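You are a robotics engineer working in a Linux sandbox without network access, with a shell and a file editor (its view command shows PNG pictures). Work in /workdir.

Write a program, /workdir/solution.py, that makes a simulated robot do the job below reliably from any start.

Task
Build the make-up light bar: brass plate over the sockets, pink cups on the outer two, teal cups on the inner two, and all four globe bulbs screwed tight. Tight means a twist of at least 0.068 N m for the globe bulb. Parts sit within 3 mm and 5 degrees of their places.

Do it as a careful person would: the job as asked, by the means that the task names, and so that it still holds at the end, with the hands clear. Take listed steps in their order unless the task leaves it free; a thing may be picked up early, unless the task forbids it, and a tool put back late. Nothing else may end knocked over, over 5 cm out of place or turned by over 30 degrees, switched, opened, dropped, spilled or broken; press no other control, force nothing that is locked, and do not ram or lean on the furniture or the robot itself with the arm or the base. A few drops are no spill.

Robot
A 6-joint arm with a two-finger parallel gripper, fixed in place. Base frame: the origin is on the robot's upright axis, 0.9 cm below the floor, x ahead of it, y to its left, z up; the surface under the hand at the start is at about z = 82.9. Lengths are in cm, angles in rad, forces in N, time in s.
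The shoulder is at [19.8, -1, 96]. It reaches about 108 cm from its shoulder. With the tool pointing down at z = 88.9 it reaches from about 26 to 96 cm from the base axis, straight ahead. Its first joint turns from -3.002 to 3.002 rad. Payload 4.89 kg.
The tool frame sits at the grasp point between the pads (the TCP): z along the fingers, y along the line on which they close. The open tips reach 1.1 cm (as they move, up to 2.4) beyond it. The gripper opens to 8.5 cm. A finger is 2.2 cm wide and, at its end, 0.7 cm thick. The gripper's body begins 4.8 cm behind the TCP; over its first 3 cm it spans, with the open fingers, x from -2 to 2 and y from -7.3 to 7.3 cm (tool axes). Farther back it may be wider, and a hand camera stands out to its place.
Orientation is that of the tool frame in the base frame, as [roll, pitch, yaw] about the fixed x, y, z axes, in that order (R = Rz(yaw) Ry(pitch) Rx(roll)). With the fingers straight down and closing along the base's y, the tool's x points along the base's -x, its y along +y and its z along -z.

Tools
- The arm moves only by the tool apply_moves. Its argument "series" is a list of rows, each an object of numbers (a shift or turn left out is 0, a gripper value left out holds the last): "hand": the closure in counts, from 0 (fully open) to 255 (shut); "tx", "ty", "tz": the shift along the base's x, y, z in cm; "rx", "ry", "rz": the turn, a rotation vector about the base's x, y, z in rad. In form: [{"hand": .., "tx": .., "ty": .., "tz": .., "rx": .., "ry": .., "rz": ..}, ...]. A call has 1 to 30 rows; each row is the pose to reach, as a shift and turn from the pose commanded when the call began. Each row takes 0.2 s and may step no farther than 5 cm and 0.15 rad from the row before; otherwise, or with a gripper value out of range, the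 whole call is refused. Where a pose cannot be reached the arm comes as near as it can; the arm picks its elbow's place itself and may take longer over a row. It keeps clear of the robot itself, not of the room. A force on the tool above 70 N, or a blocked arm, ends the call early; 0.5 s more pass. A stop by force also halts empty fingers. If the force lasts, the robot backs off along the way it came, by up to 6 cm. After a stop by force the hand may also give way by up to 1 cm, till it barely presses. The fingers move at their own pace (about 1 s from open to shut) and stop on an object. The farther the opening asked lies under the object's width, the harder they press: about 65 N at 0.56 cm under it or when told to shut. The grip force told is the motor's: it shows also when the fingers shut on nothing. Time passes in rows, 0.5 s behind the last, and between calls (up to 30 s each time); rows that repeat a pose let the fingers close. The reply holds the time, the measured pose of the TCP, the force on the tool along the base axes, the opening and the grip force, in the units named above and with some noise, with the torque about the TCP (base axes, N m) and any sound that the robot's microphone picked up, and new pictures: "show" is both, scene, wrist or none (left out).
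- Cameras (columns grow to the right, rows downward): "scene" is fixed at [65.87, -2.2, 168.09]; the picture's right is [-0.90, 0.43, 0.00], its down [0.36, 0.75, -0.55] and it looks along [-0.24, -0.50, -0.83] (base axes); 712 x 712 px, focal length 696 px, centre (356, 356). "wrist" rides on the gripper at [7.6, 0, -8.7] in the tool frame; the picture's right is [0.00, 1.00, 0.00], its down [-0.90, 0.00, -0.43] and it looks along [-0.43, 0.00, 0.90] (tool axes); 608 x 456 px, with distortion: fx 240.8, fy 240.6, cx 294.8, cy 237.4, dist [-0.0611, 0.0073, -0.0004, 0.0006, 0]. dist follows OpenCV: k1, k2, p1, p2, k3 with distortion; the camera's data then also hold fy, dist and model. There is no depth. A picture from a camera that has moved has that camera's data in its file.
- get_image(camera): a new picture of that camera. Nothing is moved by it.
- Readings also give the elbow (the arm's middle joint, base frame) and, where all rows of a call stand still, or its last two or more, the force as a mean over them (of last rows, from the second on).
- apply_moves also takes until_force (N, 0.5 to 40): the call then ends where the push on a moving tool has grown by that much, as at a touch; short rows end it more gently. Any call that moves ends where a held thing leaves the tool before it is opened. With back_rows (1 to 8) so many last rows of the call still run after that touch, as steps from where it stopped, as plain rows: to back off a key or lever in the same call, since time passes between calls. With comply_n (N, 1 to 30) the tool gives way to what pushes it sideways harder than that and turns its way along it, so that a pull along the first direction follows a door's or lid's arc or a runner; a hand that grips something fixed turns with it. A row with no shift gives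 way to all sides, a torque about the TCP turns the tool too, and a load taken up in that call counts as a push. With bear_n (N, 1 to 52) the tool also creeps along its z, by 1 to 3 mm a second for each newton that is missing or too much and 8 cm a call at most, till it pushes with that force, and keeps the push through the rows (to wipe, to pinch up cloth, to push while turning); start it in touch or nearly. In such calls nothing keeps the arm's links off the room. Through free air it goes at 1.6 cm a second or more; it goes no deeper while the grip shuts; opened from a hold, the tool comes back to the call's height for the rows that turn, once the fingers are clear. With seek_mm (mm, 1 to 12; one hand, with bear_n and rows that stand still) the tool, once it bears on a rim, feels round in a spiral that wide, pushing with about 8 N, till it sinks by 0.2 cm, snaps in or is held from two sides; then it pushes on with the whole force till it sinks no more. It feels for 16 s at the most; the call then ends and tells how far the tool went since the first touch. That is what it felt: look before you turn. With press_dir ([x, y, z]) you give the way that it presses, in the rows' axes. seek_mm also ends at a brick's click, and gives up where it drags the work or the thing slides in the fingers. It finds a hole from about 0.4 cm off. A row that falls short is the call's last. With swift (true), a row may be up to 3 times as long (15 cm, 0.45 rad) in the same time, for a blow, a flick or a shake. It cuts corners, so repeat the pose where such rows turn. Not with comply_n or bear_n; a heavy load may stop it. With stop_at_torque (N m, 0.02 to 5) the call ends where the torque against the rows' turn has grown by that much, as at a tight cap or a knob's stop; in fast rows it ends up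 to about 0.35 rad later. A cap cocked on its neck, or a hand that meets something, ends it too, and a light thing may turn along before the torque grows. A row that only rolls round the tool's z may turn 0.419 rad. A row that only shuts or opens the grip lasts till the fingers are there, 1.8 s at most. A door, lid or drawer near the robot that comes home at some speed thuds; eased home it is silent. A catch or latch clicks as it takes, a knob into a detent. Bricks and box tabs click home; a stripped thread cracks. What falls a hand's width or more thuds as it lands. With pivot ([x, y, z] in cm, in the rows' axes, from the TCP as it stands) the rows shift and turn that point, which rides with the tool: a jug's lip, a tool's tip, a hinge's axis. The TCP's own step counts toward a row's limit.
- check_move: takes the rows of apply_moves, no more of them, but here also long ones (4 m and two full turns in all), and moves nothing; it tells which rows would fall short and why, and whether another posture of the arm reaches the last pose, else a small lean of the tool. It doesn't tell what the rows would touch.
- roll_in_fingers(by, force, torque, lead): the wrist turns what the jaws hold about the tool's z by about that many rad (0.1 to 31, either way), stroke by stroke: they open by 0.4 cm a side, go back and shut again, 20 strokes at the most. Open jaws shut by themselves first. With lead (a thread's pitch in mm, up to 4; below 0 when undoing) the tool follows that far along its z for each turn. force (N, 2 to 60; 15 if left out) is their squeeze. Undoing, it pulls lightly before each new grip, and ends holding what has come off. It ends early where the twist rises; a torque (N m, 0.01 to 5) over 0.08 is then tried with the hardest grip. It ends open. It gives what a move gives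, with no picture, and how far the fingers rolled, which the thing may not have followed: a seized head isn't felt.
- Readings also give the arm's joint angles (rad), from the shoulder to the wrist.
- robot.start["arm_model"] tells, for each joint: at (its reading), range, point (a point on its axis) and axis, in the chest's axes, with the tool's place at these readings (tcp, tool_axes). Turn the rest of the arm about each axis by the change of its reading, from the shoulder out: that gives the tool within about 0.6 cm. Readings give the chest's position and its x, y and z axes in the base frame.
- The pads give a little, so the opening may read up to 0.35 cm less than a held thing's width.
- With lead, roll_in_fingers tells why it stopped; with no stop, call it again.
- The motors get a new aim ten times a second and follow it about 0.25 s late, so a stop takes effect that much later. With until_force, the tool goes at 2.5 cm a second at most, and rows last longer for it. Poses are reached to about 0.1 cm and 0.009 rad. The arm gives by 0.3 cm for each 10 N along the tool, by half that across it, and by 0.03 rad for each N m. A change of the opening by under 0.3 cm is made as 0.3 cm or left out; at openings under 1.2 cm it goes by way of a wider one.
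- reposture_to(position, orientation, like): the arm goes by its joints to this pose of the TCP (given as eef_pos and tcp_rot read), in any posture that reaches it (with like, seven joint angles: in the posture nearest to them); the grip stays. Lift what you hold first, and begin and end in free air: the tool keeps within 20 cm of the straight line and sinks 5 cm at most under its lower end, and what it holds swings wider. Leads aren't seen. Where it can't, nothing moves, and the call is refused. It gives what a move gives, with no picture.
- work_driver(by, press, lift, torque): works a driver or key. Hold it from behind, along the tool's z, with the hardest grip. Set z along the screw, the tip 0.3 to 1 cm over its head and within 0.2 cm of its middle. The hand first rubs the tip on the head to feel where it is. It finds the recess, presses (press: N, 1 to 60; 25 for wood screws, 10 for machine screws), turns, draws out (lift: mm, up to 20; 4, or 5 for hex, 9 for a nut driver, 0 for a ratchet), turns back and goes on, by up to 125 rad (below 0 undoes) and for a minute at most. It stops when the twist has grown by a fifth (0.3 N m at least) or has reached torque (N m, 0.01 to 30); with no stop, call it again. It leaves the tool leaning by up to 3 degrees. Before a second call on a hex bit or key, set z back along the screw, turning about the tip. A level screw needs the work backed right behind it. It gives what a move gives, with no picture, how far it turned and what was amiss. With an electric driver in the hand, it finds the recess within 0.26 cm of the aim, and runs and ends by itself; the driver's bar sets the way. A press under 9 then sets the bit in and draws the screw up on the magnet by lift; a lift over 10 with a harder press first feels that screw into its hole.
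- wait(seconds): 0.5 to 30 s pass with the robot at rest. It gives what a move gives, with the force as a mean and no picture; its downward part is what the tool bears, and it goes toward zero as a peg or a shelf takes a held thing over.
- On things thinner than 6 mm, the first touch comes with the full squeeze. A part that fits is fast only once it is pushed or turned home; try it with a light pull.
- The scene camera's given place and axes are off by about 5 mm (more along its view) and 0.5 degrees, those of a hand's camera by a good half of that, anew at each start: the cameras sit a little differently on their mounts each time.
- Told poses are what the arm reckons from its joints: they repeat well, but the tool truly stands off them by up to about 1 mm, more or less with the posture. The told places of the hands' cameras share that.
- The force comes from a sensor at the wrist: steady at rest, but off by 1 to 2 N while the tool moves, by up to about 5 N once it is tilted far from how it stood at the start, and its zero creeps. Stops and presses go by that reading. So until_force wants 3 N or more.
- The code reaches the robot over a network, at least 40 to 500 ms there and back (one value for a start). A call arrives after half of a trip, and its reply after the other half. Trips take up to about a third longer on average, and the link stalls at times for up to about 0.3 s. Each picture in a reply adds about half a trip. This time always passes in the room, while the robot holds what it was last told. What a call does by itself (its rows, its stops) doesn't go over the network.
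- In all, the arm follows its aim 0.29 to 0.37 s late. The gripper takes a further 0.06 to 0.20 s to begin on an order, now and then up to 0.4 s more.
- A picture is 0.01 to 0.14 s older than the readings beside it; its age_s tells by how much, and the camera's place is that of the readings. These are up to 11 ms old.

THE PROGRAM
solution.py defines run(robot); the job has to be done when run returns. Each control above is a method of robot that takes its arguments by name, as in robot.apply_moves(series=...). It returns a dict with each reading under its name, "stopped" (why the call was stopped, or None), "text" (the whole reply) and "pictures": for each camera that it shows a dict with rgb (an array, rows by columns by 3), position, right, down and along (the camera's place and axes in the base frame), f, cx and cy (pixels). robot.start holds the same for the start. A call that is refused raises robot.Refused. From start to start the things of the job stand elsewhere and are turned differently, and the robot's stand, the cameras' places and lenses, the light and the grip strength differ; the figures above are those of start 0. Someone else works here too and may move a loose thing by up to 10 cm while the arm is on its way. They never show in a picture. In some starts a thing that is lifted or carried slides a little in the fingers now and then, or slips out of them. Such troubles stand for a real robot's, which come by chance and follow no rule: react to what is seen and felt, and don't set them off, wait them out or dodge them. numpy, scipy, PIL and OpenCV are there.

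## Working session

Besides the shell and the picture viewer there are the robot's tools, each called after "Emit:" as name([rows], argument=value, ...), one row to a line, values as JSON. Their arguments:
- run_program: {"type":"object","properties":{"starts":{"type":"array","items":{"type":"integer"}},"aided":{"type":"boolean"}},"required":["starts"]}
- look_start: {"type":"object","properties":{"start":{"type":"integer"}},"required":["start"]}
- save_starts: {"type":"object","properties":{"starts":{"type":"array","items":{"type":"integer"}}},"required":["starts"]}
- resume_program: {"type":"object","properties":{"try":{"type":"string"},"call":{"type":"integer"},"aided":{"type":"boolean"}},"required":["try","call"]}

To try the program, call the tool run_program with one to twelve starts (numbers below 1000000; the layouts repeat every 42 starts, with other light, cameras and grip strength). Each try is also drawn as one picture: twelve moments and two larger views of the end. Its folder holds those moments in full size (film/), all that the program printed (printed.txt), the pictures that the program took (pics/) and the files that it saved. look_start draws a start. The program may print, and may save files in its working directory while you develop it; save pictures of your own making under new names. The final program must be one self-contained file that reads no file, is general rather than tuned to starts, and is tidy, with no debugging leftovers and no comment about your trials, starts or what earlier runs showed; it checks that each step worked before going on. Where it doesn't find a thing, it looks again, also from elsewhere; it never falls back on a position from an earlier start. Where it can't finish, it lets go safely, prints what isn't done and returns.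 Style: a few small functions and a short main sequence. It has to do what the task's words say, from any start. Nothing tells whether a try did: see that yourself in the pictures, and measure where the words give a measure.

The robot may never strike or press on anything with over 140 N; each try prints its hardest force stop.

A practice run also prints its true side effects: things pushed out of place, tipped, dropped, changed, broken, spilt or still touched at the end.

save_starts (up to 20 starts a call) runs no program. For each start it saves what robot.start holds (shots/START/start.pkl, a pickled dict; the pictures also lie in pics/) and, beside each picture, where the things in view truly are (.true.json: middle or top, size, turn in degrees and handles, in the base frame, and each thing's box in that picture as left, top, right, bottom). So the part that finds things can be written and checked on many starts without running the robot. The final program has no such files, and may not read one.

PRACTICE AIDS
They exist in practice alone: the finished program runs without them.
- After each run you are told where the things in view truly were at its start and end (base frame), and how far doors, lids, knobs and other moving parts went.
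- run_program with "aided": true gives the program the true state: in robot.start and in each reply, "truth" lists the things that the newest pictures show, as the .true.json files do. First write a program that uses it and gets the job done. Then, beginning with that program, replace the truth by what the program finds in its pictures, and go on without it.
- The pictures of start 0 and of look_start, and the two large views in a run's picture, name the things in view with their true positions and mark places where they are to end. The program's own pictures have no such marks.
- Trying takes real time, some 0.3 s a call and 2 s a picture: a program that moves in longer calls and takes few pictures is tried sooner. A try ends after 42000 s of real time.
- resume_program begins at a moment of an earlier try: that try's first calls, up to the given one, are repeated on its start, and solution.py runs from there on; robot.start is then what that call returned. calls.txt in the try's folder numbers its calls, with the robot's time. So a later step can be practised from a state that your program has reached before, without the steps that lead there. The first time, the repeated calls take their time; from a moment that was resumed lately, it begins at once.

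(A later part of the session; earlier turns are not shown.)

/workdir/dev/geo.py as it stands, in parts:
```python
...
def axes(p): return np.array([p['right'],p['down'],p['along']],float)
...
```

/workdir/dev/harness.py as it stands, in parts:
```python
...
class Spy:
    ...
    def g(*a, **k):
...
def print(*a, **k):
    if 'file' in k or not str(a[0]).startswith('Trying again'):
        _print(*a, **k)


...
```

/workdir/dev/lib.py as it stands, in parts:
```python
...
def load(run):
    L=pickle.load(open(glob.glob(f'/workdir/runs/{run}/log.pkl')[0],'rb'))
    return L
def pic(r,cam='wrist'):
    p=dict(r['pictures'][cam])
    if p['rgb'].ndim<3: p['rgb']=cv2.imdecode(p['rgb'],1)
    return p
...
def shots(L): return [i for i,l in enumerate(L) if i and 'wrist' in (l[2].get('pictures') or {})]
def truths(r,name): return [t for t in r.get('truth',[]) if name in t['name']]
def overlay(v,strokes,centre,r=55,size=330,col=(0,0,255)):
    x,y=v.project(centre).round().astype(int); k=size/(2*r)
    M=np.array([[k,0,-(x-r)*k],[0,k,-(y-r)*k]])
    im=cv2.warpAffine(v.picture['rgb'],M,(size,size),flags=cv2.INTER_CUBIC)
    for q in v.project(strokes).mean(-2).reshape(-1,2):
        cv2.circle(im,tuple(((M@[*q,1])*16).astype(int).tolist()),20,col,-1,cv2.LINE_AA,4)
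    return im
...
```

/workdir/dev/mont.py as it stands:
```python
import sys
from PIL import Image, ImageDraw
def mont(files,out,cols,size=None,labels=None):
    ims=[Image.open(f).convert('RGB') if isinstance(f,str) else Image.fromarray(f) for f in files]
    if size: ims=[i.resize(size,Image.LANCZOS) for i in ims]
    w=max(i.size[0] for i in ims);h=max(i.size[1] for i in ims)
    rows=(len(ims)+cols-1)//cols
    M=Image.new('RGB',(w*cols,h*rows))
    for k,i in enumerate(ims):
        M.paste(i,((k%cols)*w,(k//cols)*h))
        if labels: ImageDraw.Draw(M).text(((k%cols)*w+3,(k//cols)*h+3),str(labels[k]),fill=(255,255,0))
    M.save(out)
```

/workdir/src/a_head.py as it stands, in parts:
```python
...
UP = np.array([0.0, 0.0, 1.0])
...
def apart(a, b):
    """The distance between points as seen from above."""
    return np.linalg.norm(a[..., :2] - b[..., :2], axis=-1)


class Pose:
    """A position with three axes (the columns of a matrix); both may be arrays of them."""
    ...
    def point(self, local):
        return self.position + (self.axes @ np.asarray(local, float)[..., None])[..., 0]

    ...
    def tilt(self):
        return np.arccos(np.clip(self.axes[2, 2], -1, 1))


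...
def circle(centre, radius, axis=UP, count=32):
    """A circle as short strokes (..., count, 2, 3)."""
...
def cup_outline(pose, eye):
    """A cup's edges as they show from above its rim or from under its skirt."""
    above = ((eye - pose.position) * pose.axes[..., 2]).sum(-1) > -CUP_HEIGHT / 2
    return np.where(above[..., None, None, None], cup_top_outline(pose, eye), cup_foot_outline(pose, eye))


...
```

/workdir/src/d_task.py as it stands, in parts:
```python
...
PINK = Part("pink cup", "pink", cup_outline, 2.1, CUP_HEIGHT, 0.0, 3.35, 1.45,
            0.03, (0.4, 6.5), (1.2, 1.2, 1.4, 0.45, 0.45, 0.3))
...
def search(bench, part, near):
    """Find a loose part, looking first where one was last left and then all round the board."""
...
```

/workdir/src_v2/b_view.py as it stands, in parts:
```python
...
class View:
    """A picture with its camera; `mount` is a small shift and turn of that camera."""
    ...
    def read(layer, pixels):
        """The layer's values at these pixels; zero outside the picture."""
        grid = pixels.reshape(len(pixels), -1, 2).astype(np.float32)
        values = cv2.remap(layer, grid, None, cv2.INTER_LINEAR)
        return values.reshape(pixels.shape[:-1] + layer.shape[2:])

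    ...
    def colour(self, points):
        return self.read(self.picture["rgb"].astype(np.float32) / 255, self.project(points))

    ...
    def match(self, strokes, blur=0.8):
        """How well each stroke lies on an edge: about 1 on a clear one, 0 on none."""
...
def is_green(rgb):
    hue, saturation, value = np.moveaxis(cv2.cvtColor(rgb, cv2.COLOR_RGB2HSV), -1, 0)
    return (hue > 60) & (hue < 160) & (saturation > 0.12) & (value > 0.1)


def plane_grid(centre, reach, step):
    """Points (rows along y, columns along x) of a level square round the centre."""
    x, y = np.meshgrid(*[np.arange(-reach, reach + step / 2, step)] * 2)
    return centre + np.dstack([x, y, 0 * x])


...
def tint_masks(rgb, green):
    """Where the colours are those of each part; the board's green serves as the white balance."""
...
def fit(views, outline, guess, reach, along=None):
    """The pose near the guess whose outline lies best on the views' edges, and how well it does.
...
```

```bash
cd /workdir && cat dev/harness.py dev/mkdev.sh dev/n.sh dev/lib.py dev/t21.py
```

```text
import pickle, traceback, time
np.set_printoptions(precision=2, suppress=True, linewidth=200)
LOG = []
DEV = dict(screw=(0, 1, 2, 3), drop={}, only=None)
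CTX = dict(bench=None, stack=[], count={})


class Spy:
    def __init__(self, robot):
        self._r = robot; self.start = robot.start; self.Refused = robot.Refused
        LOG.append(('start', {}, robot.start)); self.n = 0

    def __getattr__(self, name):
        def call(**k):
            if name == 'apply_moves':
                inject(k)
            r = getattr(self._r, name)(**k)
            if CTX.pop('resync', False):
                r = self._r.apply_moves(series=[{'tz': 0.0}] * 3)
                if r['gripper_force'] < 5 or True:
                    CTX['arm'].reply = r; CTX['arm'].aim = CTX['arm'].tool
                    LOG.append((name, k, r))
                    raise Trouble('dropped')
            q = dict(r)
            q['pictures'] = {c: {**p, 'rgb': cv2.imencode('.png', p['rgb'])[1]} for c, p in (r.get('pictures') or {}).items()}
            LOG.append((name, k, q))
            if r.get('stopped') and ('until_force' not in k and 'stop_at_torque' not in k or 'left' in str(r.get('stopped'))):
                note('STOP', r['stopped'][:90], kit(r['eef_pos']))
            if r.get('sound') or 'thud' in r.get('text', '') or 'crack' in r.get('text', ''):
                note('SOUND', r.get('sound'), r['text'][-120:])
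            if 'seek_mm' in k:
                note('SEEK', r['text'][-160:])
            return r
        return call


DROP_RNG = np.random.default_rng()


def inject(k):
    rows = k['series']; arm = CTX['arm']; key = CTX.get('key')
    if CTX['stack'][-1:] != ['carry'] or CTX['stack'][-2] != 'seat' or DEV['drop'].get(key, 0) <= 0 or np.hypot(rows[-1]['tx'], rows[-1]['ty']) < 4:
        return
    DEV['drop'][key] -= 1
    w = arm.reply['width']
    if key[0] != 'brass plate' and DROP_RNG.random() < DEV.get('late', .3):
        d = 4 * level(CTX['bench'].across)
        rows += [{**rows[-1], 'tx': rows[-1]['tx'] + d[0] * f, 'ty': rows[-1]['ty'] + d[1] * f} for f in (.5, 1)]
        j = len(rows) - int(DROP_RNG.integers(1, 4))
    else:
        j = int(DROP_RNG.integers(0, max(len(rows) - 1, 1)))
    rows += [dict(rows[-1]) for _ in range(3)]
    if DEV.get('late', .3) and len(rows) < 29:
        pass
    del rows[30:]
    for i, row in enumerate(rows):
        if i >= j:
            row['hand'] = 255 * (1 - (w + (1.2 if w < 4 else .5) if i < j + 3 else w - .4) / 8.5)
    note('INJECT', key, j, len(rows) - 3)
    CTX['resync'] = True


def note(*a):
    with open('notes.txt', 'a') as f:
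        print(len(LOG) - 1, next((l[2]['clock'] for l in LOG[::-1] if 'clock' in l[2]), 0), *a, file=f)


def kit(p):
    b = CTX['bench']
    return np.array(p) if b is None else b.bar.inverse().point(p) + [0, 9, SOCKET_TOP]


def newest_truth():
    return next((l[2]['truth'] for l in LOG[::-1] if l[2].get('truth') and l[2].get('pictures')), [])


def true_err(outline, pose):
    name, up = ('plate', .75) if outline is plate_outline else ('socket cup', 1.0) if outline is cup_outline else ('globe', 1.45)
    T = [t for t in newest_truth() if name in t['name']]
    if not T:
        return None
    t = min(T, key=lambda t: np.linalg.norm(np.array(t['centre']) - pose.position))
    return (pose.position - up * pose.axes[:, 2] - t['centre']).round(2), t['tilt']


def traced(name, after=None, before=None):
    f = globals()[name]

    def g(*a, **k):
        CTX['stack'].append(name)
        CTX['count'][name] = CTX['count'].get(name, 0) + 1
        try:
            if before and before(*a, **k):
                return None
            r = f(*a, **k)
            if after:
                after(r, *a, **k)
            return r
        except Trouble as t:
            note('TROUBLE in', name, t)
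            raise
        finally:
            CTX['stack'].pop()
    globals()[name] = g


def after_fit(r, views, outline, guess, reach, along=None):
    where = CTX['stack'][-2] if len(CTX['stack']) > 1 else ''
    outline = getattr(outline, 'outline', outline)
    if outline is socket_outline or where == 'locate':
        return
    pose, q = r
    LOG.append(('fit', dict(tag=where, mount=CTX['arm'].mount, n=len(views), guess=(guess.position, guess.axes)), dict(position=pose.position, axes=pose.axes, quality=q)))
    if where != 'survey' and (where != 'with_stem' or q > .45):
        d = CTX['arm'].tool.axes.T @ (pose.position - guess.position) if where == 'in_hand' else kit(pose.position)
        note(' ', where, 'q %.2f' % q, d, 'tilt %.1f' % np.degrees(pose.tilt()), 'err', true_err(outline, pose))


def before_install(bench, part, socket):
    CTX['bench'] = bench; CTX['key'] = (part.name, socket)
    note('== install', part.name, socket)


def after_in_hand(r, arm, part, held, view):
    if r is not held:
        note('  SLID', r.position - held.position, Rotation.from_matrix(r.axes @ held.axes.T).as_rotvec())


def before_search(bench, part, near):
    if part in bench.look_first:
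        bench.arm.send(np.zeros(6), 1, show='both')
        note('TRUTH', [(t['name'][:5], kit(t['centre']).round(1).tolist(), t['tilt']) for t in newest_truth() if part.name[-3:] in t['name']])


traced('fit', after_fit)
traced('locate', lambda r, b, *a: after_fit(r, *a))
traced('set_down', lambda r, b, part, held, tool: note('  SETDOWN', kit((b.arm.tool @ held).position), b.arm.reply['width']))
traced('pull_clear', lambda r, b, p: note('  PULLED', kit(b.arm.tool.position), b.arm.reply['contact_force']))
traced('approach', lambda r, arm, tool, o: r or note('  BUMP', kit(tool.position), 'short', kit(arm.tool.position) - kit(tool.position), 'lean %.2f' % (np.pi - tool.tilt()), 'head %.0f' % np.degrees(wrap(tool.heading() - CTX['bench'].bar.heading()))))
traced('survey', lambda r, b, v, part, c: note('  survey', part.name, [kit(p.position).round(1).tolist() for p in r]))
traced('inspect')
traced('with_stem')
traced('search', None, before_search)
traced('calibrate', lambda r, arm, bar: note('calib', arm.mount.round(3).tolist(), r.position, r.position - bar.position))
traced('sight_sockets', lambda r, *a: note('sightings', len(r)))
traced('in_hand', after_in_hand)
traced('install', None, before_install)
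traced('pick', lambda r, b, part, pose, tool: note('  picked', b.arm.reply['width'], b.arm.reply['gripper_force'], r.position, 'lean %.2f' % (np.pi - b.arm.tool.tilt()), 'slant %.2f' % (np.pi - r.tilt()), 'head %.0f' % np.degrees(wrap(b.arm.tool.heading() - b.bar.heading()))))
traced('seat', lambda r, b, part, held, k: note('  seated', (b.arm.tool @ held).position - b.place_of(part, k).position, b.arm.reply['contact_force']))
traced('carry')
traced('twist', lambda r, arm, angle, rate, limit: (r[1] or rate < .1) and note('  twist %.3f' % r[0], r[1], rate, arm.reply['torque'][2], arm.reply['contact_force']))
traced('turn_till_tight', lambda r, arm, first: note('  tight', r, arm.reply['torque']))
traced('screw')
_complete = complete


def complete(bench, step, *a):
    if step is screw and a[0] not in DEV['screw'] or step is install and (DEV['only'] and a[0].name not in DEV['only'] or any(k is a[0] and apart(p.position, bench.place_of(*a).position) < 1 for k, p in bench.placed)):
        return
    try:
        _complete(bench, step, *a)
    except Trouble as t:
        if not DEV['drop'] or a[0] is PLATE:
            raise
        print('FAILED', getattr(a[0], 'name', ''), a[-1], t)
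        bench.rise()


def drops(plate, cup, bulb):
    DEV['screw'] = ()
    DEV['drop'] = {('brass plate', None): plate, **{(c, k): cup for c in ('pink cup', 'teal cup') for k in range(4)}, **{('bulb', k): bulb for k in range(4)}}


_Arm = Arm


def Arm(robot):
    CTX['arm'] = _Arm(robot)
    return CTX['arm']


_run = run
_print = print


def print(*a, **k):
    if 'file' in k or not str(a[0]).startswith('Trying again'):
        _print(*a, **k)


def run(robot):
    try:
        _run(Spy(robot))
    except Exception:
        note(traceback.format_exc())
        print(traceback.format_exc()[-300:])
    pickle.dump(LOG, open('log.pkl', 'wb'))


def resumed(robot, mount, bar, heading, green=(.3, .42, .3)):
    """A bench for a try that is resumed (aided)."""
    robot.start.setdefault('arm_model', {'point': [[6., 0, 0]]})
    arm = Arm(Spy(robot)); arm.mount = np.array(mount)
    b = Bench.__new__(Bench)
    global find_bar, calibrate
    find_bar = lambda arm: (None, np.array(green, np.float32))
    calibrate = lambda arm, r: Pose(bar, turn(np.radians(heading + 180) * UP))
    b.__init__(arm); CTX['bench'] = b
    b.holders = [b.bar.point([x, -18.2, 1.3]) for x in (9.2, 1.2, -6.8, -14.8)]
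    return b


def know(b):
    b.rise()
    v = b.arm.view_of(b.bar.point([5, -6, -SOCKET_TOP]), (3, 0, 28))
    c = v.colour(plane_grid(b.bar.point([10, -9, -SOCKET_TOP]), 12, .5)); b.green = np.median(c[is_green(c)], 0)
    b.arm.send(np.zeros(6), 1, show='both')
    for part, k, name in [(PLATE, None, 'plate')] + [(c, k, 'socket cup') for k, c in enumerate((PINK, TEAL, TEAL, PINK))] + [(BULB, k, 'globe') for k in range(4)]:
        p = b.place_of(part, k)
        if any(name in t['name'] and apart(np.array(t['centre']), p.position) < .6 for t in newest_truth()):
            b.placed.append((part, p))


def experiment(f):
    def run(robot):
        try:
            f(robot)
        except Exception:
            note(traceback.format_exc()); print(traceback.format_exc()[-300:])
        pickle.dump(LOG, open('log.pkl', 'wb'))
    return run


def truth_of(name):
    CTX['arm'].send(np.zeros(6), 1, show='both')
    T = [t for t in newest_truth() if name in t['name']]
    note('TRUTH', [(kit(t['centre']).round(1).tolist(), t['tilt']) for t in T])
    return T


def carry_on(*a):
    @experiment
    def go(robot):
        global Bench, Arm
        b = resumed(robot, *a); know(b)
        b.loose[BULB] = [Pose(np.array(t['centre']) + 1.45 * UP) for t in newest_truth() if 'globe' in t['name'] and kit(t['centre'])[1] < -8]
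        for part in CUPS + (BULB,):
            b.look_first[part] = b.spot(0, -9)
        Bench = lambda arm: b
        Arm = lambda robot: b.arm
        _run(b.arm.robot)
    return go
#!/bin/bash
cd /workdir; cat src/a_head.py src/b_view.py src/c_arm.py src/d_task.py dev/harness.py > solution.py; for x in "$@"; do echo "$x" >> solution.py; done; python -m py_compile solution.py
#!/bin/bash
# n.sh run pattern count
grep -E "${2:-.}" /workdir/runs/$1/notes.txt | grep -vE "TROUBLE in (install|seat|carry dropped)" | sed "s/array//;s/  */ /g;s/('[a-z]*', //g;s/\[ /[/g" | cut -c1-${W:-140} | head -${3:-30}
import pickle,glob,time,sys
exec(''.join(open(f'/workdir/src/{f}.py').read() for f in ('a_head','b_view','c_arm','d_task')))
from mont import mont
np.set_printoptions(precision=3,suppress=True,linewidth=200)
def load(run):
    L=pickle.load(open(glob.glob(f'/workdir/runs/{run}/log.pkl')[0],'rb'))
    return L
def pic(r,cam='wrist'):
    p=dict(r['pictures'][cam])
    if p['rgb'].ndim<3: p['rgb']=cv2.imdecode(p['rgb'],1)
    return p
def toolof(r): return Pose(r['eef_pos'],Rotation.from_euler('xyz',r['tcp_rot']).as_matrix())
def shots(L): return [i for i,l in enumerate(L) if i and 'wrist' in (l[2].get('pictures') or {})]
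def truths(r,name): return [t for t in r.get('truth',[]) if name in t['name']]
def overlay(v,strokes,centre,r=55,size=330,col=(0,0,255)):
    x,y=v.project(centre).round().astype(int); k=size/(2*r)
    M=np.array([[k,0,-(x-r)*k],[0,k,-(y-r)*k]])
    im=cv2.warpAffine(v.picture['rgb'],M,(size,size),flags=cv2.INTER_CUBIC)
    for q in v.project(strokes).mean(-2).reshape(-1,2):
        cv2.circle(im,tuple(((M@[*q,1])*16).astype(int).tolist()),20,col,-1,cv2.LINE_AA,4)
    return im
def fits(L,part=None,tag=''):
    for i,(n,k,r) in enumerate(L):
        if n=='fit' and (part is None or k['part']==part) and tag in k['tag']:
            j=max(s for s in shots(L) if s<i)
            yield i,j,k,Pose(r['position'],r['axes']),r['quality']
MOUNT={'014_start1':[0.112,0.255,-0.138,-0.003,-0.003,0.001],'015_start2':[-0.345,0.036,-0.465,0,-0.004,0],'015_start3':[-0.055,0.111,0.077,0.003,-0.002,0],'015_start5':[-0.188,0.162,-0.32,0.005,-0.001,0.003],'015_start6':[0.398,-0.279,0.243,-0.002,-0.005,0.004],'015_start8':[0.123,-0.038,-0.26,0.003,0,0.001]}
from lib import *
from types import SimpleNamespace as NS
for run in sys.argv[1:]:
    L=load(run); S=shots(L); out=[]
    b=[t for i in S for t in truths(L[i][2],'work board')][0]
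    c=View(pic(L[S[0]][2])).colour(plane_grid(np.array(b['centre']),12,.5)); B=NS(green=np.median(c[is_green(c)],0))
    for i,(n,k,r) in enumerate(L):
        if n!='fit' or k['tag']!='inspect': continue
        js=[s for s in S if s<i][-k['n']:]; g=Pose(*k['guess']); T=truths(L[js[-1]][2],'')
        if np.allclose(r['axes'],g.axes) or any(apart(np.array(t['centre']),g.position)<1.5 for t in T if 'plate' in t['name']): continue
        V=[View(pic(L[j][2]),k['mount']) for j in js]
        part=TEAL if np.mean(tint_masks(V[0].colour(circle(g.position-UP,1.5)[None,:,0]),B.green)['teal'])>.2 else PINK
        p,q=locate(B,V,part,g,PINK.loose)
        t=min([t for t in T if 'socket cup' in t['name']],key=lambda t:apart(np.array(t['centre']),p.position))
        out.append('%.2f>%.2f e%.2f t%d/%d'%(r['quality'],q,np.linalg.norm(p.point(-UP)-t['centre']),np.degrees(p.tilt()),t['tilt']))
    print(run,' | '.join(out))
```

```bash
cd /workdir && W=170 dev/n.sh 029_start23 . 45; ls runs/029_start23 | head; nproc
```

```text
17 28.9 sightings 23
17 28.9 calib [-0.008, -0.016, 0.222, 0.006, -0.001, 0.0] [40.76 -47.11 88.38] [0.1 -0.2 -0.15]
17 28.9 == install brass plate None
22 33.5 survey brass plate [[-0.0, -0.0, 1.3]]
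33 33.5 survey bulb [[-15.0, -9.4, 5.5], [-6.9, -9.4, 5.5], [9.4, -9.5, 5.4], [1.2, -9.4, 5.6]]
39 40.7 inspect q 1.31 [0.01 -0.01 1.41] tilt 0.1 err (([-0.02, -0.04, -0.13]), 0)
45 55.2 picked 5.59 17.7 [0.01 0. 0.93] lean 0.00 slant 0.00 head 180
50 60.7 in_hand q 0.59 [0.06 0. -0.01] tilt 0.5 err (([-0.12, -0.03, -0.07]), 0)
52 66.5 seated [0. -0.05 -0.08] [0.1, -0.4, 0.3]
61 77.3 inspect q 0.85 [-0.03 8.98 2.53] tilt 1.0 err (([-0.07, -0.03, -0.01]), 0)
61 77.3 == install pink cup 0
70 82.3 survey pink cup [[39.5, 10.5, 0.9], [32.9, -3.2, 2.3]]
77 98.8 inspect q 1.22 [32.95 -3.25 2.1 ] tilt 1.0 err (([-0.08, -0.03, 0.11]), 0)
83 109.5 picked 3.41 20.4 [0.04 0. 1.44] lean 0.00 slant 0.00 head 122
88 118.2 in_hand q 1.00 [0.07 -0.01 -0.05] tilt 0.9 err (([-0.06, 0.16, 0.12]), 0)
90 123.6 seated [-0.02 -0.05 0.14] [-0.4, 0.2, 1.0]
99 132.3 inspect q 0.87 [-12.86 8.61 4.44] tilt 16.6 err (([-0.12, -0.05, -0.01]), 0)
99 132.3 == install pink cup 0
100 134.3 TRUTH [[39.6, 10.6, -0.2], 0), [33.1, 3.3, 1.0], 0), [33.1, -9.9, 1.0], 0), [-12.7, 8.9, 3.5], 0)]
104 137.4 survey pink cup [[-12.9, 9.8, 8.6]]
110 142.5 inspect q 0.78 [-12.9 8.51 3.71] tilt 143.9 err (([-0.02, 0.14, 1.03]), 0)
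116 160.2 inspect q 0.72 [-13.01 8.88 5.53] tilt 9.7 err (([-0.17, -0.02, 1.05]), 0)
125 179.7 survey pink cup [[39.5, 10.5, 0.9], [43.7, -1.5, 4.7]]
131 199.4 inspect q 1.18 [39.56 10.51 0.86] tilt 1.8 err (([-0.08, -0.07, 0.07]), 0)
137 210.5 picked 3.41 20.4 [0. 0. 1.43] lean 0.00 slant 0.00 head 131
142 219.8 in_hand q 0.96 [0.09 -0. -0.03] tilt 1.0 err (([-0.13, 0.11, 0.1 ]), 0)
145 241.2 SEEK t since the first touch: [-0.14, 0.53, -0.42]
chest position: [-0.01, 0.02, 95.99]
chest axes: [[1.0, 0.0, 0.0001], [0.0, 1.0, -0.0001], [-0.0001, 0.0001, 1.0]]
151 247.9 in_hand q 0.98 [0.07 0.01 -0.48] tilt 1.9 err (([-0.11, 0.16, 0.09]), 2)
151 247.9 SLID [0.07 0.01 -0.48] [0.01 -0.04 0.02]
154 269.0 SEEK ent since the first touch: [-0.24, 0.6, 0.06]
chest position: [-0.01, 0.02, 95.99]
chest axes: [[1.0, 0.0, 0.0001], [0.0, 1.0, -0.0001], [-0.0001, 0.0001, 1.0]]
160 275.4 in_hand q 0.99 [0.09 -0.04 -0.07] tilt 1.2 err (([-0.14, 0.11, 0.07]), 1)
163 296.8 SEEK went since the first touch: [0.17, 0.54, 0.1]
chest position: [-0.01, 0.02, 95.99]
chest axes: [[1.0, 0.0, 0.0001], [0.0, 1.0, -0.0001], [-0.0001, 0.0001, 1.0]]
164 297.9 seated [0.22 0.49 1.69] [-0.1, 0.3, 0.7]
168 311.4 SETDOWN [39.73 10.68 0.75] 3.29
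171 315.5 == install pink cup 0
172 316.5 TRUTH [[39.8, 10.8, -0.2], 0), [33.1, 3.5, 1.0], 0), [33.2, -9.7, 1.0], 0), [-12.7, 9.0, 3.5], 0)]
181 319.6 survey pink cup [[39.9, 10.6, 0.4], [43.1, 1.7, 9.1]]
187 337.9 inspect q 1.17 [39.74 10.73 0.79] tilt 1.8 err (([-0.06, -0.07, 0. ]), 0)
193 351.4 TROUBLE in pick the pink cup is not in the fingers
calls.txt
film
film.png
log.pkl
notes.txt
pics
printed.txt
solution.py
2
```

```bash
cd /workdir && cp -r src src_v3 && cat > dev/t22.py <<'EOF'
from lib import *
L=load('029_start23'); S=shots(L); ims=[]
cnt=0
for i,(n,k,r) in enumerate(L):
    if n!='fit' or k['tag']!='inspect': continue
    cnt+=1
    if cnt in (4,):
        js=[s for s in S if s<i][-k['n']:]
        for j in js:
            v=View(pic(L[j][2]),k['mount'])
            p=Pose(r['position'],r['axes']); g=Pose(*k['guess'])
            ims.append(overlay(v,cup_outline(p,v.eye),p.position,r=55,size=440))
            ims.append(overlay(v,cup_outline(g,v.eye),p.position,r=55,size=440,col=(0,255,0)))
            print(i,j,r['quality'],v.match(cup_outline(p,v.eye),.9).mean(),v.match(cup_outline(g,v.eye),.9).mean())
        V=[View(pic(L[j][2]),k['mount']) for j in js]
        for reach in ((.3,.3,.4,.05,.05,0),(.6,.6,.7,.15,.15,0),PINK.loose):
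            p,q=fit(V,cup_outline,g,reach); print(reach,q,p.position-g.position,np.degrees(p.tilt()))
cv2.imwrite('/workdir/pics/t22.png',np.vstack([np.hstack(ims[:2]),np.hstack(ims[2:4])])[...,::-1])
EOF
cd dev && python t22.py
```

```text
99 96 0.86972064 0.89004827 0.6636743
99 98 0.86972064 0.8492589 0.81809956
(0.3, 0.3, 0.4, 0.05, 0.05, 0) 0.9281349 [-0.077 -0.059  0.077] 2.0782612055547895
(0.6, 0.6, 0.7, 0.15, 0.15, 0) 0.9280348 [-0.077 -0.06   0.073] 2.0591643818608234
(1.2, 1.2, 1.4, 0.45, 0.45, 0.3) 0.92777634 [-0.076 -0.06   0.077] 2.0457605372066685
```

View /workdir/pics/t22.png

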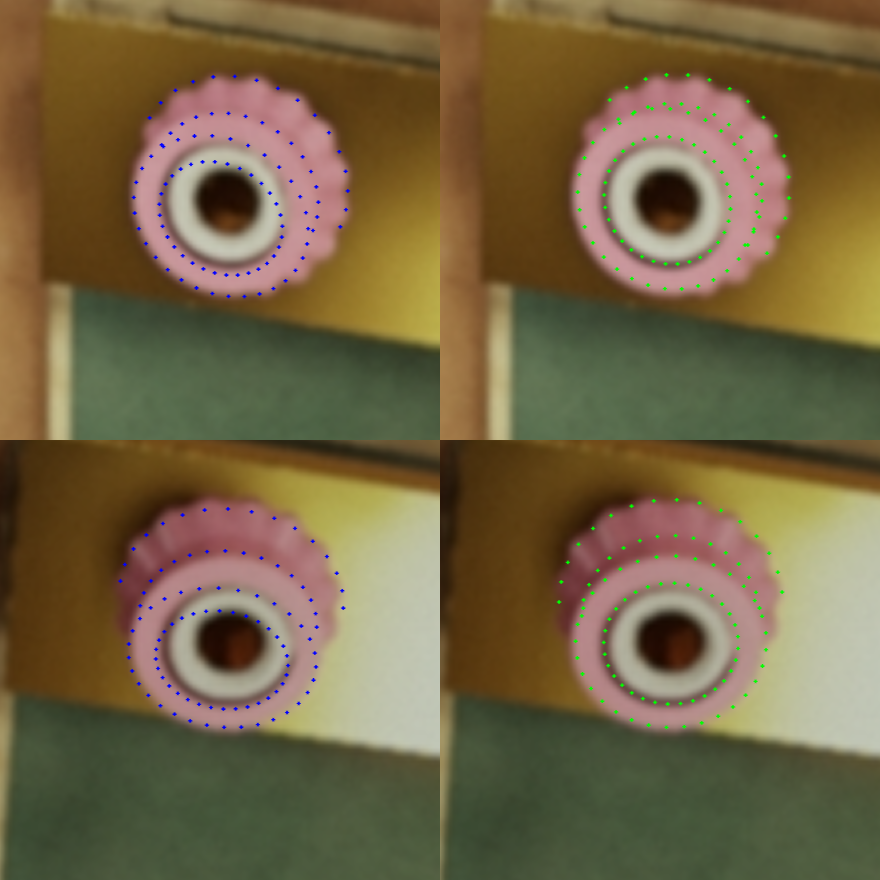

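```bash
cd /workdir && cat > dev/stats.py <<'EOF'
import sys,glob,re,collections,numpy as np
D=collections.defaultdict(list)
for f in sum([glob.glob(f'/workdir/runs/{r}_*/notes.txt') for r in sys.argv[1:]],[]):
    part=None;phase=None
    for l in open(f):
        m=re.search(r'== install (\w+)',l)
        if m: part=m[1]; phase='loose'
        if ' seated ' in l:
            phase='sits'; v=re.search(r'seated \[([^\]]*)\]',l)[1].split(); D[part,'seat dz'].append(float(v[2]))
        if ' tight ' in l:
            phase='tight'; D['bulb','torque'].append(float(l.split(',')[-1].strip(' ]\n')))
        m=re.search(r'inspect q ([\d.]+) \[([^\]]*)\] tilt ([\d.]+)',l)
        if m:
            D[part,phase+' q'].append(float(m[1]))
            if phase!='loose':
                p=list(map(float,m[2].split())); D[part,phase+' z'].append(p[2]); D[part,phase+' tilt'].append(float(m[3])); D[part,phase+' y'].append(p[1]-9)
        m=re.search(r'in_hand q ([\d.]+)',l)
        if m: D[part,'in_hand q'].append(float(m[1]))
        m=re.search(r'picked ([\d.]+) ([\d.]+)',l)
        if m: D[part,'width'].append(float(m[1])); D[part,'gripN'].append(float(m[2]))
        m=re.search(r'sightings (\d+)',l)
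        if m: D['bar','sightings'].append(int(m[1]))
for k in sorted(D):
    v=np.sort(D[k]); print(k,len(v),v[:3].round(2).tolist(),round(float(np.median(v)),2),v[-2:].round(2).tolist())
EOF
python dev/stats.py 029
```

```text
('bar', 'sightings') 12 [23, 23, 23] 23.0 [23, 23]
('brass', 'gripN') 12 [17.7, 20.0, 21.6] 30.4 [47.1, 53.1]
('brass', 'in_hand q') 12 [0.58, 0.59, 0.59] 0.61 [0.63, 0.64]
('brass', 'loose q') 20 [0.67, 0.71, 0.72] 1.33 [1.47, 1.5]
('brass', 'seat dz') 12 [-0.15, -0.13, -0.12] -0.1 [-0.05, -0.01]
('brass', 'sits q') 12 [0.85, 0.85, 0.85] 0.88 [0.92, 0.93]
('brass', 'sits tilt') 12 [0.7, 0.9, 1.0] 1.15 [2.0, 2.4]
('brass', 'sits y') 12 [-0.07, -0.06, -0.05] -0.0 [0.01, 0.05]
('brass', 'sits z') 12 [2.46, 2.46, 2.49] 2.55 [2.64, 2.68]
('brass', 'width') 12 [5.59, 5.59, 5.59] 5.6 [5.62, 5.62]
('bulb', 'gripN') 44 [15.8, 15.9, 15.9] 18.5 [26.9, 30.4]
('bulb', 'in_hand q') 44 [0.83, 0.86, 0.91] 1.05 [1.15, 1.15]
('bulb', 'loose q') 44 [1.31, 1.32, 1.32] 1.39 [1.48, 1.49]
('bulb', 'seat dz') 44 [-0.4, -0.27, -0.04] 0.1 [0.18, 0.18]
('bulb', 'sits q') 44 [1.23, 1.25, 1.26] 1.36 [1.46, 1.46]
('bulb', 'sits tilt') 44 [0.0, 0.0, 0.0] 0.0 [0.0, 0.0]
('bulb', 'sits y') 44 [-0.1, -0.1, -0.09] -0.02 [0.02, 0.05]
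('bulb', 'sits z') 44 [8.85, 8.87, 8.9] 8.97 [9.04, 9.04]
('bulb', 'tight q') 44 [1.22, 1.23, 1.23] 1.35 [1.46, 1.46]
('bulb', 'tight tilt') 44 [0.0, 0.0, 0.0] 0.0 [0.0, 0.0]
('bulb', 'tight y') 44 [-0.09, -0.09, -0.09] -0.02 [0.03, 0.03]
('bulb', 'tight z') 44 [8.14, 8.15, 8.15] 8.21 [8.31, 8.31]
('bulb', 'torque') 44 [0.2, 0.2, 0.2] 0.25 [0.31, 0.32]
('bulb', 'width') 44 [4.95, 4.95, 4.95] 4.97 [4.97, 4.97]
('pink', 'gripN') 29 [18.0, 18.1, 18.8] 24.0 [44.7, 51.5]
('pink', 'in_hand q') 38 [0.89, 0.89, 0.91] 1.0 [1.26, 1.27]
('pink', 'loose q') 32 [0.72, 0.78, 1.16] 1.23 [1.37, 1.38]
('pink', 'seat dz') 28 [-0.06, -0.05, -0.03] 0.07 [1.69, 1.78]
('pink', 'sits q') 23 [0.87, 0.89, 0.91] 0.96 [1.01, 1.06]
('pink', 'sits tilt') 23 [0.2, 0.7, 1.1] 2.5 [3.5, 16.6]
('pink', 'sits y') 23 [-0.39, -0.12, -0.1] -0.03 [0.07, 0.1]
('pink', 'sits z') 23 [4.35, 4.36, 4.39] 4.57 [4.72, 4.74]
('pink', 'width') 29 [3.29, 3.29, 3.31] 3.36 [3.41, 3.41]
('teal', 'gripN') 23 [15.8, 19.1, 19.3] 27.5 [45.2, 45.3]
('teal', 'in_hand q') 22 [0.9, 0.95, 0.99] 1.08 [1.19, 1.21]
('teal', 'loose q') 23 [1.15, 1.18, 1.19] 1.26 [1.29, 1.3]
('teal', 'seat dz') 22 [-0.04, -0.04, -0.04] 0.03 [0.13, 0.14]
('teal', 'sits q') 22 [0.91, 0.91, 0.93] 0.97 [1.02, 1.05]
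('teal', 'sits tilt') 22 [0.1, 0.5, 0.8] 1.25 [1.7, 2.1]
('teal', 'sits y') 22 [-0.11, -0.1, -0.09] -0.01 [0.09, 0.14]
('teal', 'sits z') 22 [4.18, 4.2, 4.27] 4.56 [4.72, 4.75]
('teal', 'width') 23 [3.28, 3.29, 3.31] 3.36 [3.41, 3.41]
```

```bash
cd /workdir && for r in runs/029_*; do awk '/== install brass/{f=1} /== install pink/{f=0} f' $r/notes.txt | grep -E "survey brass|inspect q 0\.[0-7]" | sed "s/array//;s/  */ /g" | cut -c1-100 | sed "s|^|${r#runs/029_start} |"; done; cat > dev/t23.py <<'EOF'
from lib import *
ims=[]
for run in sorted(glob.glob('/workdir/runs/029_*')):
    L=load(run.split('/')[-1]); S=shots(L)
    F=[(i,k,r) for i,(n,k,r) in enumerate(L) if n=='fit' and k['tag']=='inspect']
    ih=[i for i,(n,k,r) in enumerate(L) if n=='fit' and k['tag']=='in_hand'][0]
    i,k,r=[f for f in F if f[0]>ih][0]
    j=[s for s in S if s<i][-2]
    ims.append(np.vstack([cv2.resize(pic(L[jj][2])['rgb'][40:340],None,fx=.5,fy=.5,interpolation=cv2.INTER_AREA) for jj in (S[2],j)]))
cv2.imwrite('/workdir/pics/t23.png',np.vstack([np.hstack(ims[i:i+4]) for i in (0,4,8)])[...,::-1])
EOF
cd dev; python t23.py
```

```text
19 22 35.8 survey brass plate [[-0.0, -0.1, 1.3]]
20 22 31.8 survey brass plate [[-0.0, -0.0, 1.4], [0.1, 8.9, 3.7]]
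20 40 39.2 inspect q 0.76 [0.08 9.21 3.47] tilt 41.7 err (([0.25, 8.72, 2.12]), 0)
20 46 50.4 inspect q 0.72 [0.02 9.22 3.51] tilt 40.8 err (([0.19, 8.74, 2.15]), 0)
23 22 33.5 survey brass plate [[-0.0, -0.0, 1.3]]
24 22 33.7 survey brass plate [[-0.0, -0.0, 1.3]]
25 21 36.3 survey brass plate [[-0.0, -0.0, 1.3]]
26 21 32.8 survey brass plate [[-0.0, -0.0, 1.3]]
27 21 31.5 survey brass plate [[0.0, -0.0, 1.3]]
28 21 32.6 survey brass plate [[0.0, -0.0, 1.3]]
30 22 34.3 survey brass plate [[0.0, 0.0, 1.4], [0.1, 9.0, 3.2]]
30 40 42.6 inspect q 0.72 [0.19 9.25 3.52] tilt 43.9 err (([-7.21, -4.91, 2.26]), 0)
30 46 54.5 inspect q 0.67 [-0.01 9.22 3.5 ] tilt 42.2 err (([-7.09, -5.06, 2.23]), 0)
31 21 32.3 survey brass plate [[-0.0, -0.0, 1.4]]
32 22 32.1 survey brass plate [[-0.0, -0.0, 1.3], [0.2, 8.9, 3.5]]
32 40 40.1 inspect q 0.79 [0.09 9.23 3.55] tilt 42.7 err (([-8.78, -0.11, 2.21]), 0)
32 46 51.8 inspect q 0.75 [0.05 9.22 3.54] tilt 41.5 err (([-8.77, -0.16, 2.2 ]), 0)
4 23 41.1 survey brass plate [[-0.0, 0.0, 1.3], [0.1, 8.9, 3.9]]
4 41 49.8 inspect q 0.75 [0.08 9.23 3.49] tilt 42.1 err (([0.97, 8.73, 2.16]), 0)
4 47 62.2 inspect q 0.71 [0.05 9.22 3.52] tilt 41.0 err (([0.95, 8.74, 2.18]), 0)
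```

View /workdir/pics/t23.png

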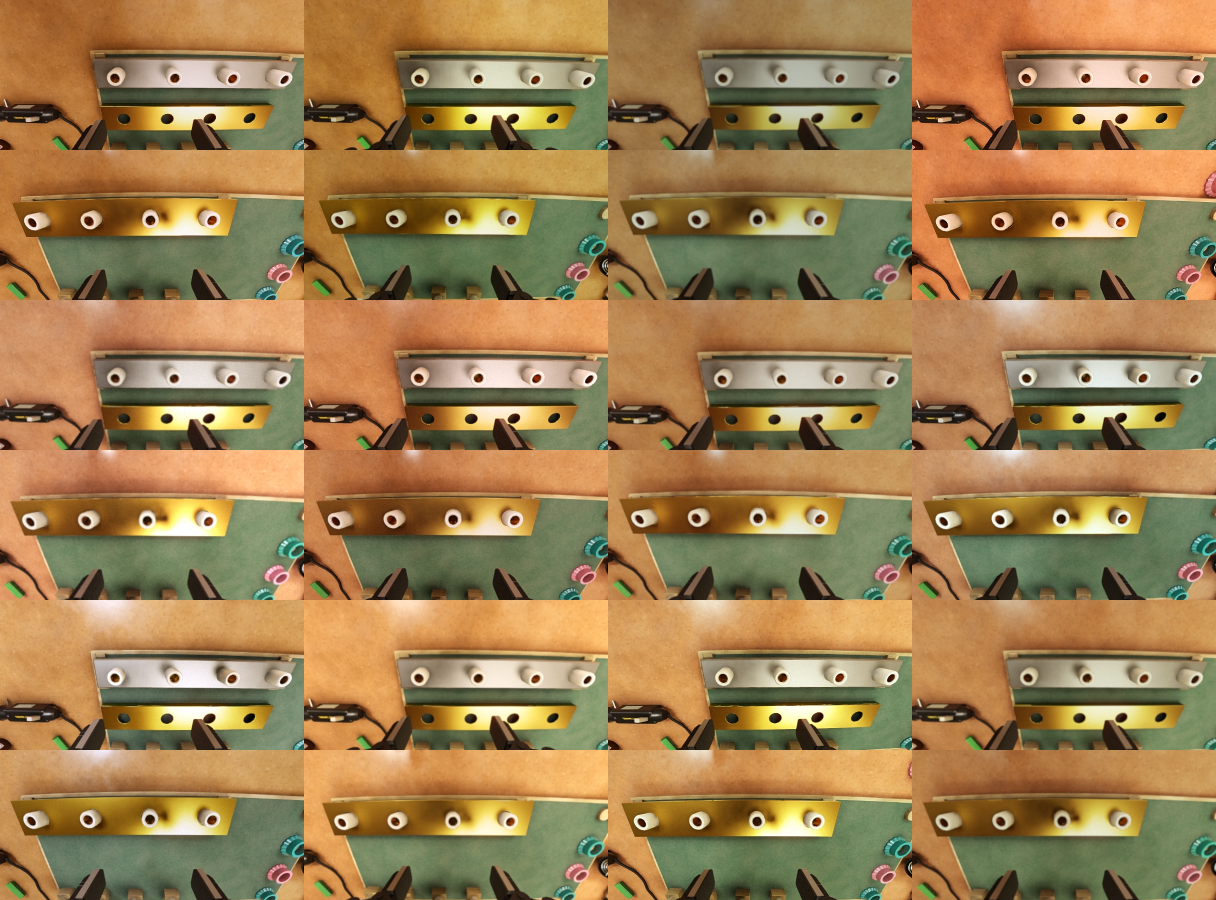

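```bash
cd /workdir/dev && cat > t24.py <<'EOF'
from lib import *
import collections
D=collections.defaultdict(list)
SK=np.array([[x,y,0] for x in (-11,-10,-8.5,-7,-6,-2,-1,0,1,2,6,7,8.5,10,11) for y in (-1.5,1.5)])
for run in sorted(glob.glob('/workdir/runs/029_*'))+sorted(glob.glob('/workdir/runs/018_*')):
    try: L=load(run.split('/')[-1])
    except Exception as e: continue
    S=shots(L)
    bb=[t for i in S for t in truths(L[i][2],'work board')]
    if not bb: continue
    b=bb[0]
    c=View(pic(L[S[0]][2])).colour(plane_grid(np.array(b['centre']),12,.5)); green=np.median(c[is_green(c)],0)
    for i,(n,k,r) in enumerate(L):
        if n!='fit' or k['tag'] not in('inspect','survey') or r['quality']<.65 or 'mount' not in k: continue
        js=[s for s in S if s<i][-k['n']:]; p=Pose(r['position'],r['axes'])
        T=[t for j in js for t in truths(L[j][2],'')]
        t=min(T,key=lambda t:apart(np.array(t['centre']),p.position)+.3*abs(t['centre'][2]+1-p.position[2]))
        if apart(np.array(t['centre']),p.position)>1: continue
        nm=t['name']
        for j in js:
            v=View(pic(L[j][2]),k['mount'])
            pts=p.point(SK) if ('plate' in nm or 'bar' in nm) else circle(p.point(-UP if 'cup' in nm else 0*UP),1.45,p.axes[:,2])[:,0]
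            rgb=v.colour(pts[None]); R,G,B=np.log((rgb[0]+.02)/(green+.02)).T
            m=tint_masks(rgb,green)
            D[nm[:22],k['tag']].append([np.percentile(B-G,30),np.percentile(R-G,70),np.mean(B-G<-.25)]+[m[x].mean() for x in ('pink','teal','white')])
for k in sorted(D):
    v=np.array(D[k]); print(k,len(v),'min',v.min(0).round(2),'max',v.max(0).round(2))
    if 'cup' in k[0]: w=v[:,3:5]; print('   best tint',np.sort(w.max(1))[:8].round(2),'other',np.sort(w.min(1))[-4:].round(2))
EOF
python t24.py
```

```text
('brass cover plate', 'inspect') 72 min [-1.57  0.38  0.43  0.    0.    0.  ] max [-0.59  0.73  1.    0.    0.    0.43]
('brass cover plate', 'survey') 21 min [-1.21  0.4   0.57  0.    0.    0.  ] max [-0.58  0.56  1.    0.    0.    0.27]
('fluted socket cup', 'inspect') 282 min [-0.07 -0.72  0.    0.    0.    0.  ] max [0.41 1.02 0.06 1.   1.   0.75]
   best tint [0.12 0.12 0.12 0.16 0.16 0.19 0.19 0.19] other [0. 0. 0. 0.]
('fluted socket cup', 'survey') 114 min [ 0.03 -0.69  0.    0.    0.    0.  ] max [0.4  0.91 0.   1.   1.   1.  ]
   best tint [0. 0. 0. 0. 0. 0. 0. 0.] other [0. 0. 0. 0.]
('globe bulb', 'inspect') 354 min [0.13 0.12 0.   0.   0.   0.72] max [0.31 0.26 0.   0.   0.   1.  ]
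('globe bulb', 'survey') 346 min [0.17 0.12 0.   0.   0.   0.56] max [0.35 0.21 0.   0.   0.   1.  ]
('hair dryer', 'survey') 1 min [0.15 0.81 0.   0.84 0.   0.  ] max [0.15 0.81 0.   0.84 0.   0.  ]
('hair dryer switch', 'survey') 1 min [0.17 0.33 0.   1.   0.   0.  ] max [0.17 0.33 0.   1.   0.   0.  ]
('hot roller', 'survey') 2 min [0.48 0.72 0.   0.84 0.   0.  ] max [0.52 0.8  0.09 0.84 0.   0.  ]
('light bar base', 'inspect') 26 min [-0.84  0.16  0.    0.    0.    0.1 ] max [0.24 0.57 0.5  0.   0.   0.87]
('light bar base', 'survey') 7 min [-0.79  0.17  0.    0.    0.    0.3 ] max [0.27 0.54 0.5  0.   0.   0.97]
```

```bash
cd /workdir/dev && cat > t24.py <<'EOF'
from lib import *
import collections
D=collections.defaultdict(list)
SK=np.array([[x,y,0] for x in np.linspace(-16,16,17) for y in (-1.8,1.8)])
for run in sorted(glob.glob('/workdir/runs/029_*'))+sorted(glob.glob('/workdir/runs/018_*')):
    try: L=load(run.split('/')[-1])
    except Exception as e: continue
    S=shots(L)
    bb=[t for i in S for t in truths(L[i][2],'work board')]
    if not bb: continue
    b=bb[0]
    c=View(pic(L[S[0]][2])).colour(plane_grid(np.array(b['centre']),12,.5)); green=np.median(c[is_green(c)],0)
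    for i,(n,k,r) in enumerate(L):
        if n!='fit' or k['tag'] not in('inspect','survey') or r['quality']<.65 or 'mount' not in k: continue
        js=[s for s in S if s<i][-k['n']:]; p=Pose(r['position'],r['axes'])
        T=[t for j in js for t in truths(L[j][2],'')]
        t=min(T,key=lambda t:apart(np.array(t['centre']),p.position)+.3*abs(t['centre'][2]+1-p.position[2])-('plate' in t['name']))
        if apart(np.array(t['centre']),p.position)>1: continue
        nm=t['name']; o=[]
        if 'cup' in nm and (p.tilt()>.7 or t['tilt']>20 or np.allclose(r['axes'],k['guess'][1])): continue
        for j in js:
            v=View(pic(L[j][2]),k['mount'])
            pts=p.point(SK) if ('plate' in nm or 'bar' in nm) else p.point(circle(0*UP,1.45)[:,0])
            rgb=v.colour(pts[None]); R,G,B=np.log((rgb[0]+.02)/(green+.02)).T
            m=tint_masks(rgb,green)
            o.append([np.mean((B-G<-.2)&(R-G>.2))]+[m[x].mean() for x in ('pink','teal','white')])
        D[nm[:22],k['tag']].append(np.max(o,0))
for k in sorted(D):
    v=np.array(D[k]); print(k,len(v),'min',v.min(0).round(2),'max',v.max(0).round(2))
    if 'cup' in k[0]: w=v[:,1:3]; print('   best tint',np.sort(w.max(1))[:8].round(2),'other',np.sort(w.min(1))[-4:].round(2))
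EOF
python t24.py
```

```text
('brass cover plate', 'inspect') 36 min [0.65 0.   0.   0.  ] max [1.   0.03 0.   0.32]
('brass cover plate', 'survey') 21 min [0.53 0.   0.   0.  ] max [1.   0.   0.   0.21]
('fluted socket cup', 'inspect') 137 min [0. 0. 0. 0.] max [0.16 1.   1.   1.  ]
   best tint [0.16 0.19 0.19 0.22 0.25 0.28 0.38 0.38] other [0. 0. 0. 0.]
('fluted socket cup', 'survey') 110 min [0. 0. 0. 0.] max [0. 1. 1. 1.]
   best tint [0. 0. 0. 0. 0. 0. 0. 0.] other [0. 0. 0. 0.]
('globe bulb', 'inspect') 177 min [0. 0. 0. 1.] max [0. 0. 0. 1.]
('globe bulb', 'survey') 346 min [0.   0.   0.   0.56] max [0. 0. 0. 1.]
('hair dryer', 'survey') 1 min [0.   0.88 0.   0.  ] max [0.   0.88 0.   0.  ]
('hair dryer switch', 'survey') 1 min [0. 1. 0. 0.] max [0. 1. 0. 0.]
('hot roller', 'survey') 2 min [0.03 0.84 0.   0.  ] max [0.09 0.84 0.   0.  ]
('light bar base', 'inspect') 9 min [0.   0.   0.   0.15] max [0.47 0.   0.   0.68]
('light bar base', 'survey') 7 min [0.   0.   0.   0.26] max [0.5  0.   0.   0.91]
```

```bash
cd /workdir/dev && python - <<'EOF'
s=open('t24.py').read()
s=s.replace("        D[nm[:22],k['tag']].append(np.max(o,0))","""        o=np.max(o,0)
        if 'bar' in nm or ('cup' in nm and k['tag']=='inspect' and o[1:3].max()<.6):
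            print(run[-11:],nm[:9],k['tag'][:3],'q%.2f t%d'%(r['quality'],np.degrees(p.tilt())),o.round(2),np.median([R-G,B-G,G],1).round(2))
            if 'cup' in nm: ims.append(overlay(v,pts[:,None],p.position,r=50,size=200))""").replace("D=collections","ims=[]\nD=collections")
s=s[:s.index("for k in sorted(D)")]+"cv2.imwrite('/workdir/pics/t24.png',np.hstack(ims[:6])[...,::-1])"
open('t24b.py','w').write(s)
EOF
python t24b.py
```

```text
029_start19 light bar sur q0.79 t32 [0.03 0.   0.   0.79] [0.21 0.27 0.48]
029_start20 light bar sur q0.83 t32 [0.03 0.   0.   0.76] [0.2  0.27 0.43]
029_start20 light bar ins q0.76 t41 [0.06 0.   0.   0.35] [ 0.18  0.11 -0.12]
029_start20 light bar ins q0.72 t40 [0.06 0.   0.   0.5 ] [0.21 0.26 0.24]
029_start20 fluted so ins q1.29 t2 [0.   0.   0.16 0.81] [0.12 0.31 0.68]
029_start23 fluted so ins q1.22 t1 [0.   0.56 0.   1.  ] [0.31 0.31 0.34]
029_start24 light bar sur q0.79 t33 [0.   0.   0.   0.62] [0.21 0.26 0.33]
029_start25 fluted so ins q0.89 t3 [0.   0.25 0.   0.91] [0.14 0.33 0.63]
029_start27 fluted so ins q0.91 t0 [0.   0.28 0.   0.91] [0.17 0.29 0.58]
029_start28 fluted so ins q1.32 t0 [0.   0.59 0.   0.75] [0.37 0.31 0.5 ]
029_start28 fluted so ins q1.28 t0 [0.   0.   0.59 0.72] [-0.35  0.23  0.51]
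029_start28 fluted so ins q1.27 t1 [0.   0.   0.19 0.75] [0.   0.25 0.64]
029_start30 light bar sur q0.82 t32 [0.03 0.   0.   0.91] [0.16 0.24 0.53]
029_start30 light bar ins q0.72 t43 [0.06 0.   0.   0.65] [0.15 0.08 0.09]
029_start30 light bar ins q0.67 t42 [0.06 0.   0.   0.68] [0.16 0.23 0.43]
029_start30 fluted so ins q1.31 t1 [0.   0.19 0.   0.88] [0.13 0.24 0.76]
029_start30 fluted so ins q1.29 t0 [0.   0.   0.22 0.72] [0.07 0.27 0.65]
029_start30 fluted so ins q1.25 t2 [0.   0.   0.38 0.72] [0.02 0.25 0.64]
029_start31 fluted so ins q1.19 t1 [0.   0.   0.59 0.47] [-0.31  0.2   0.24]
029_start32 light bar sur q0.82 t33 [0.   0.   0.   0.85] [0.19 0.26 0.46]
029_start32 light bar ins q0.79 t42 [0.03 0.   0.   0.38] [ 0.17  0.08 -0.05]
029_start32 light bar ins q0.75 t41 [0.   0.   0.   0.53] [0.21 0.25 0.25]
/029_start4 light bar sur q0.84 t33 [0.   0.   0.   0.71] [0.18 0.24 0.33]
/029_start4 light bar ins q0.75 t42 [0.   0.   0.   0.38] [ 0.15  0.1  -0.03]
/029_start4 light bar ins q0.71 t40 [0.   0.   0.   0.53] [0.2  0.23 0.09]
/029_start4 fluted so ins q1.21 t0 [0.   0.   0.59 0.72] [-0.35  0.19  0.46]
/018_start1 fluted so ins q1.19 t0 [0.   0.56 0.   1.  ] [0.33 0.38 0.5 ]
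/018_start1 fluted so ins q1.12 t1 [0.   0.   0.53 0.75] [-0.25  0.22  0.46]
018_start10 fluted so ins q0.89 t0 [0.   0.38 0.   0.88] [0.19 0.3  0.51]
/018_start4 light bar sur q0.80 t1 [0.5  0.   0.   0.26] [ 0.36 -0.33  0.11]
/018_start4 light bar ins q0.69 t0 [0.47 0.   0.   0.15] [ 0.3  -0.14 -0.05]
/018_start7 fluted so ins q1.15 t1 [0.   0.   0.59 0.75] [-0.33  0.23  0.43]
```

View /workdir/pics/t24.png

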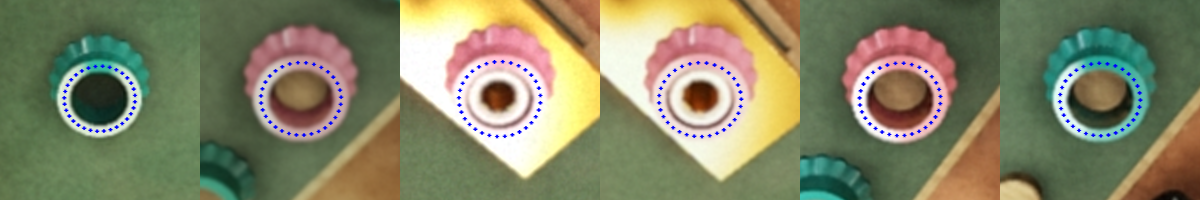

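```bash
cd /workdir/dev && sed -i 's/p.point(circle(0\*UP,1.45)\[:,0\])/p.point(circle(-1.6*UP,1.9)[:,0] if "cup" in nm else circle(0*UP,1.45)[:,0])/' t24.py && python t24.py | grep -A1 cup; grep -n "GOOD_FIT\|is_tinted\|\.tint" ../src/*.py | cut -c1-150
```

```text
('fluted socket cup', 'inspect') 137 min [0. 0. 0. 0.] max [0.25 1.   1.   0.44]
   best tint [0.62 0.62 0.62 0.62 0.66 0.66 0.66 0.66] other [0. 0. 0. 0.]
('fluted socket cup', 'survey') 110 min [0. 0. 0. 0.] max [0.38 1.   1.   0.41]
   best tint [0.28 0.28 0.31 0.31 0.34 0.34 0.34 0.38] other [0.   0.   0.   0.03]
../src/d_task.py:19:GOOD_FIT = 0.8
../src/d_task.py:131:    mask = tint_masks(view.colour(grid), bench.green)[part.tint]
../src/d_task.py:135:def is_tinted(bench, view, cup, pose):
../src/d_task.py:139:    wall, around = tint_masks(view.colour(rings[:, :, 0]), bench.green)[cup.tint].mean(1)
../src/d_task.py:152:            if quality > best_quality and (pose.tilt() < 0.7 or any(is_tinted(bench, v, part, pose) for v in views)):
../src/d_task.py:154:        if best_quality > GOOD_FIT and best.tilt() < 0.7:
../src/d_task.py:170:        if quality > GOOD_FIT and is_new and bench.covers(pose.position):
../src/d_task.py:197:        if quality > GOOD_FIT and not (lying and pose.tilt() < 0.1):
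```

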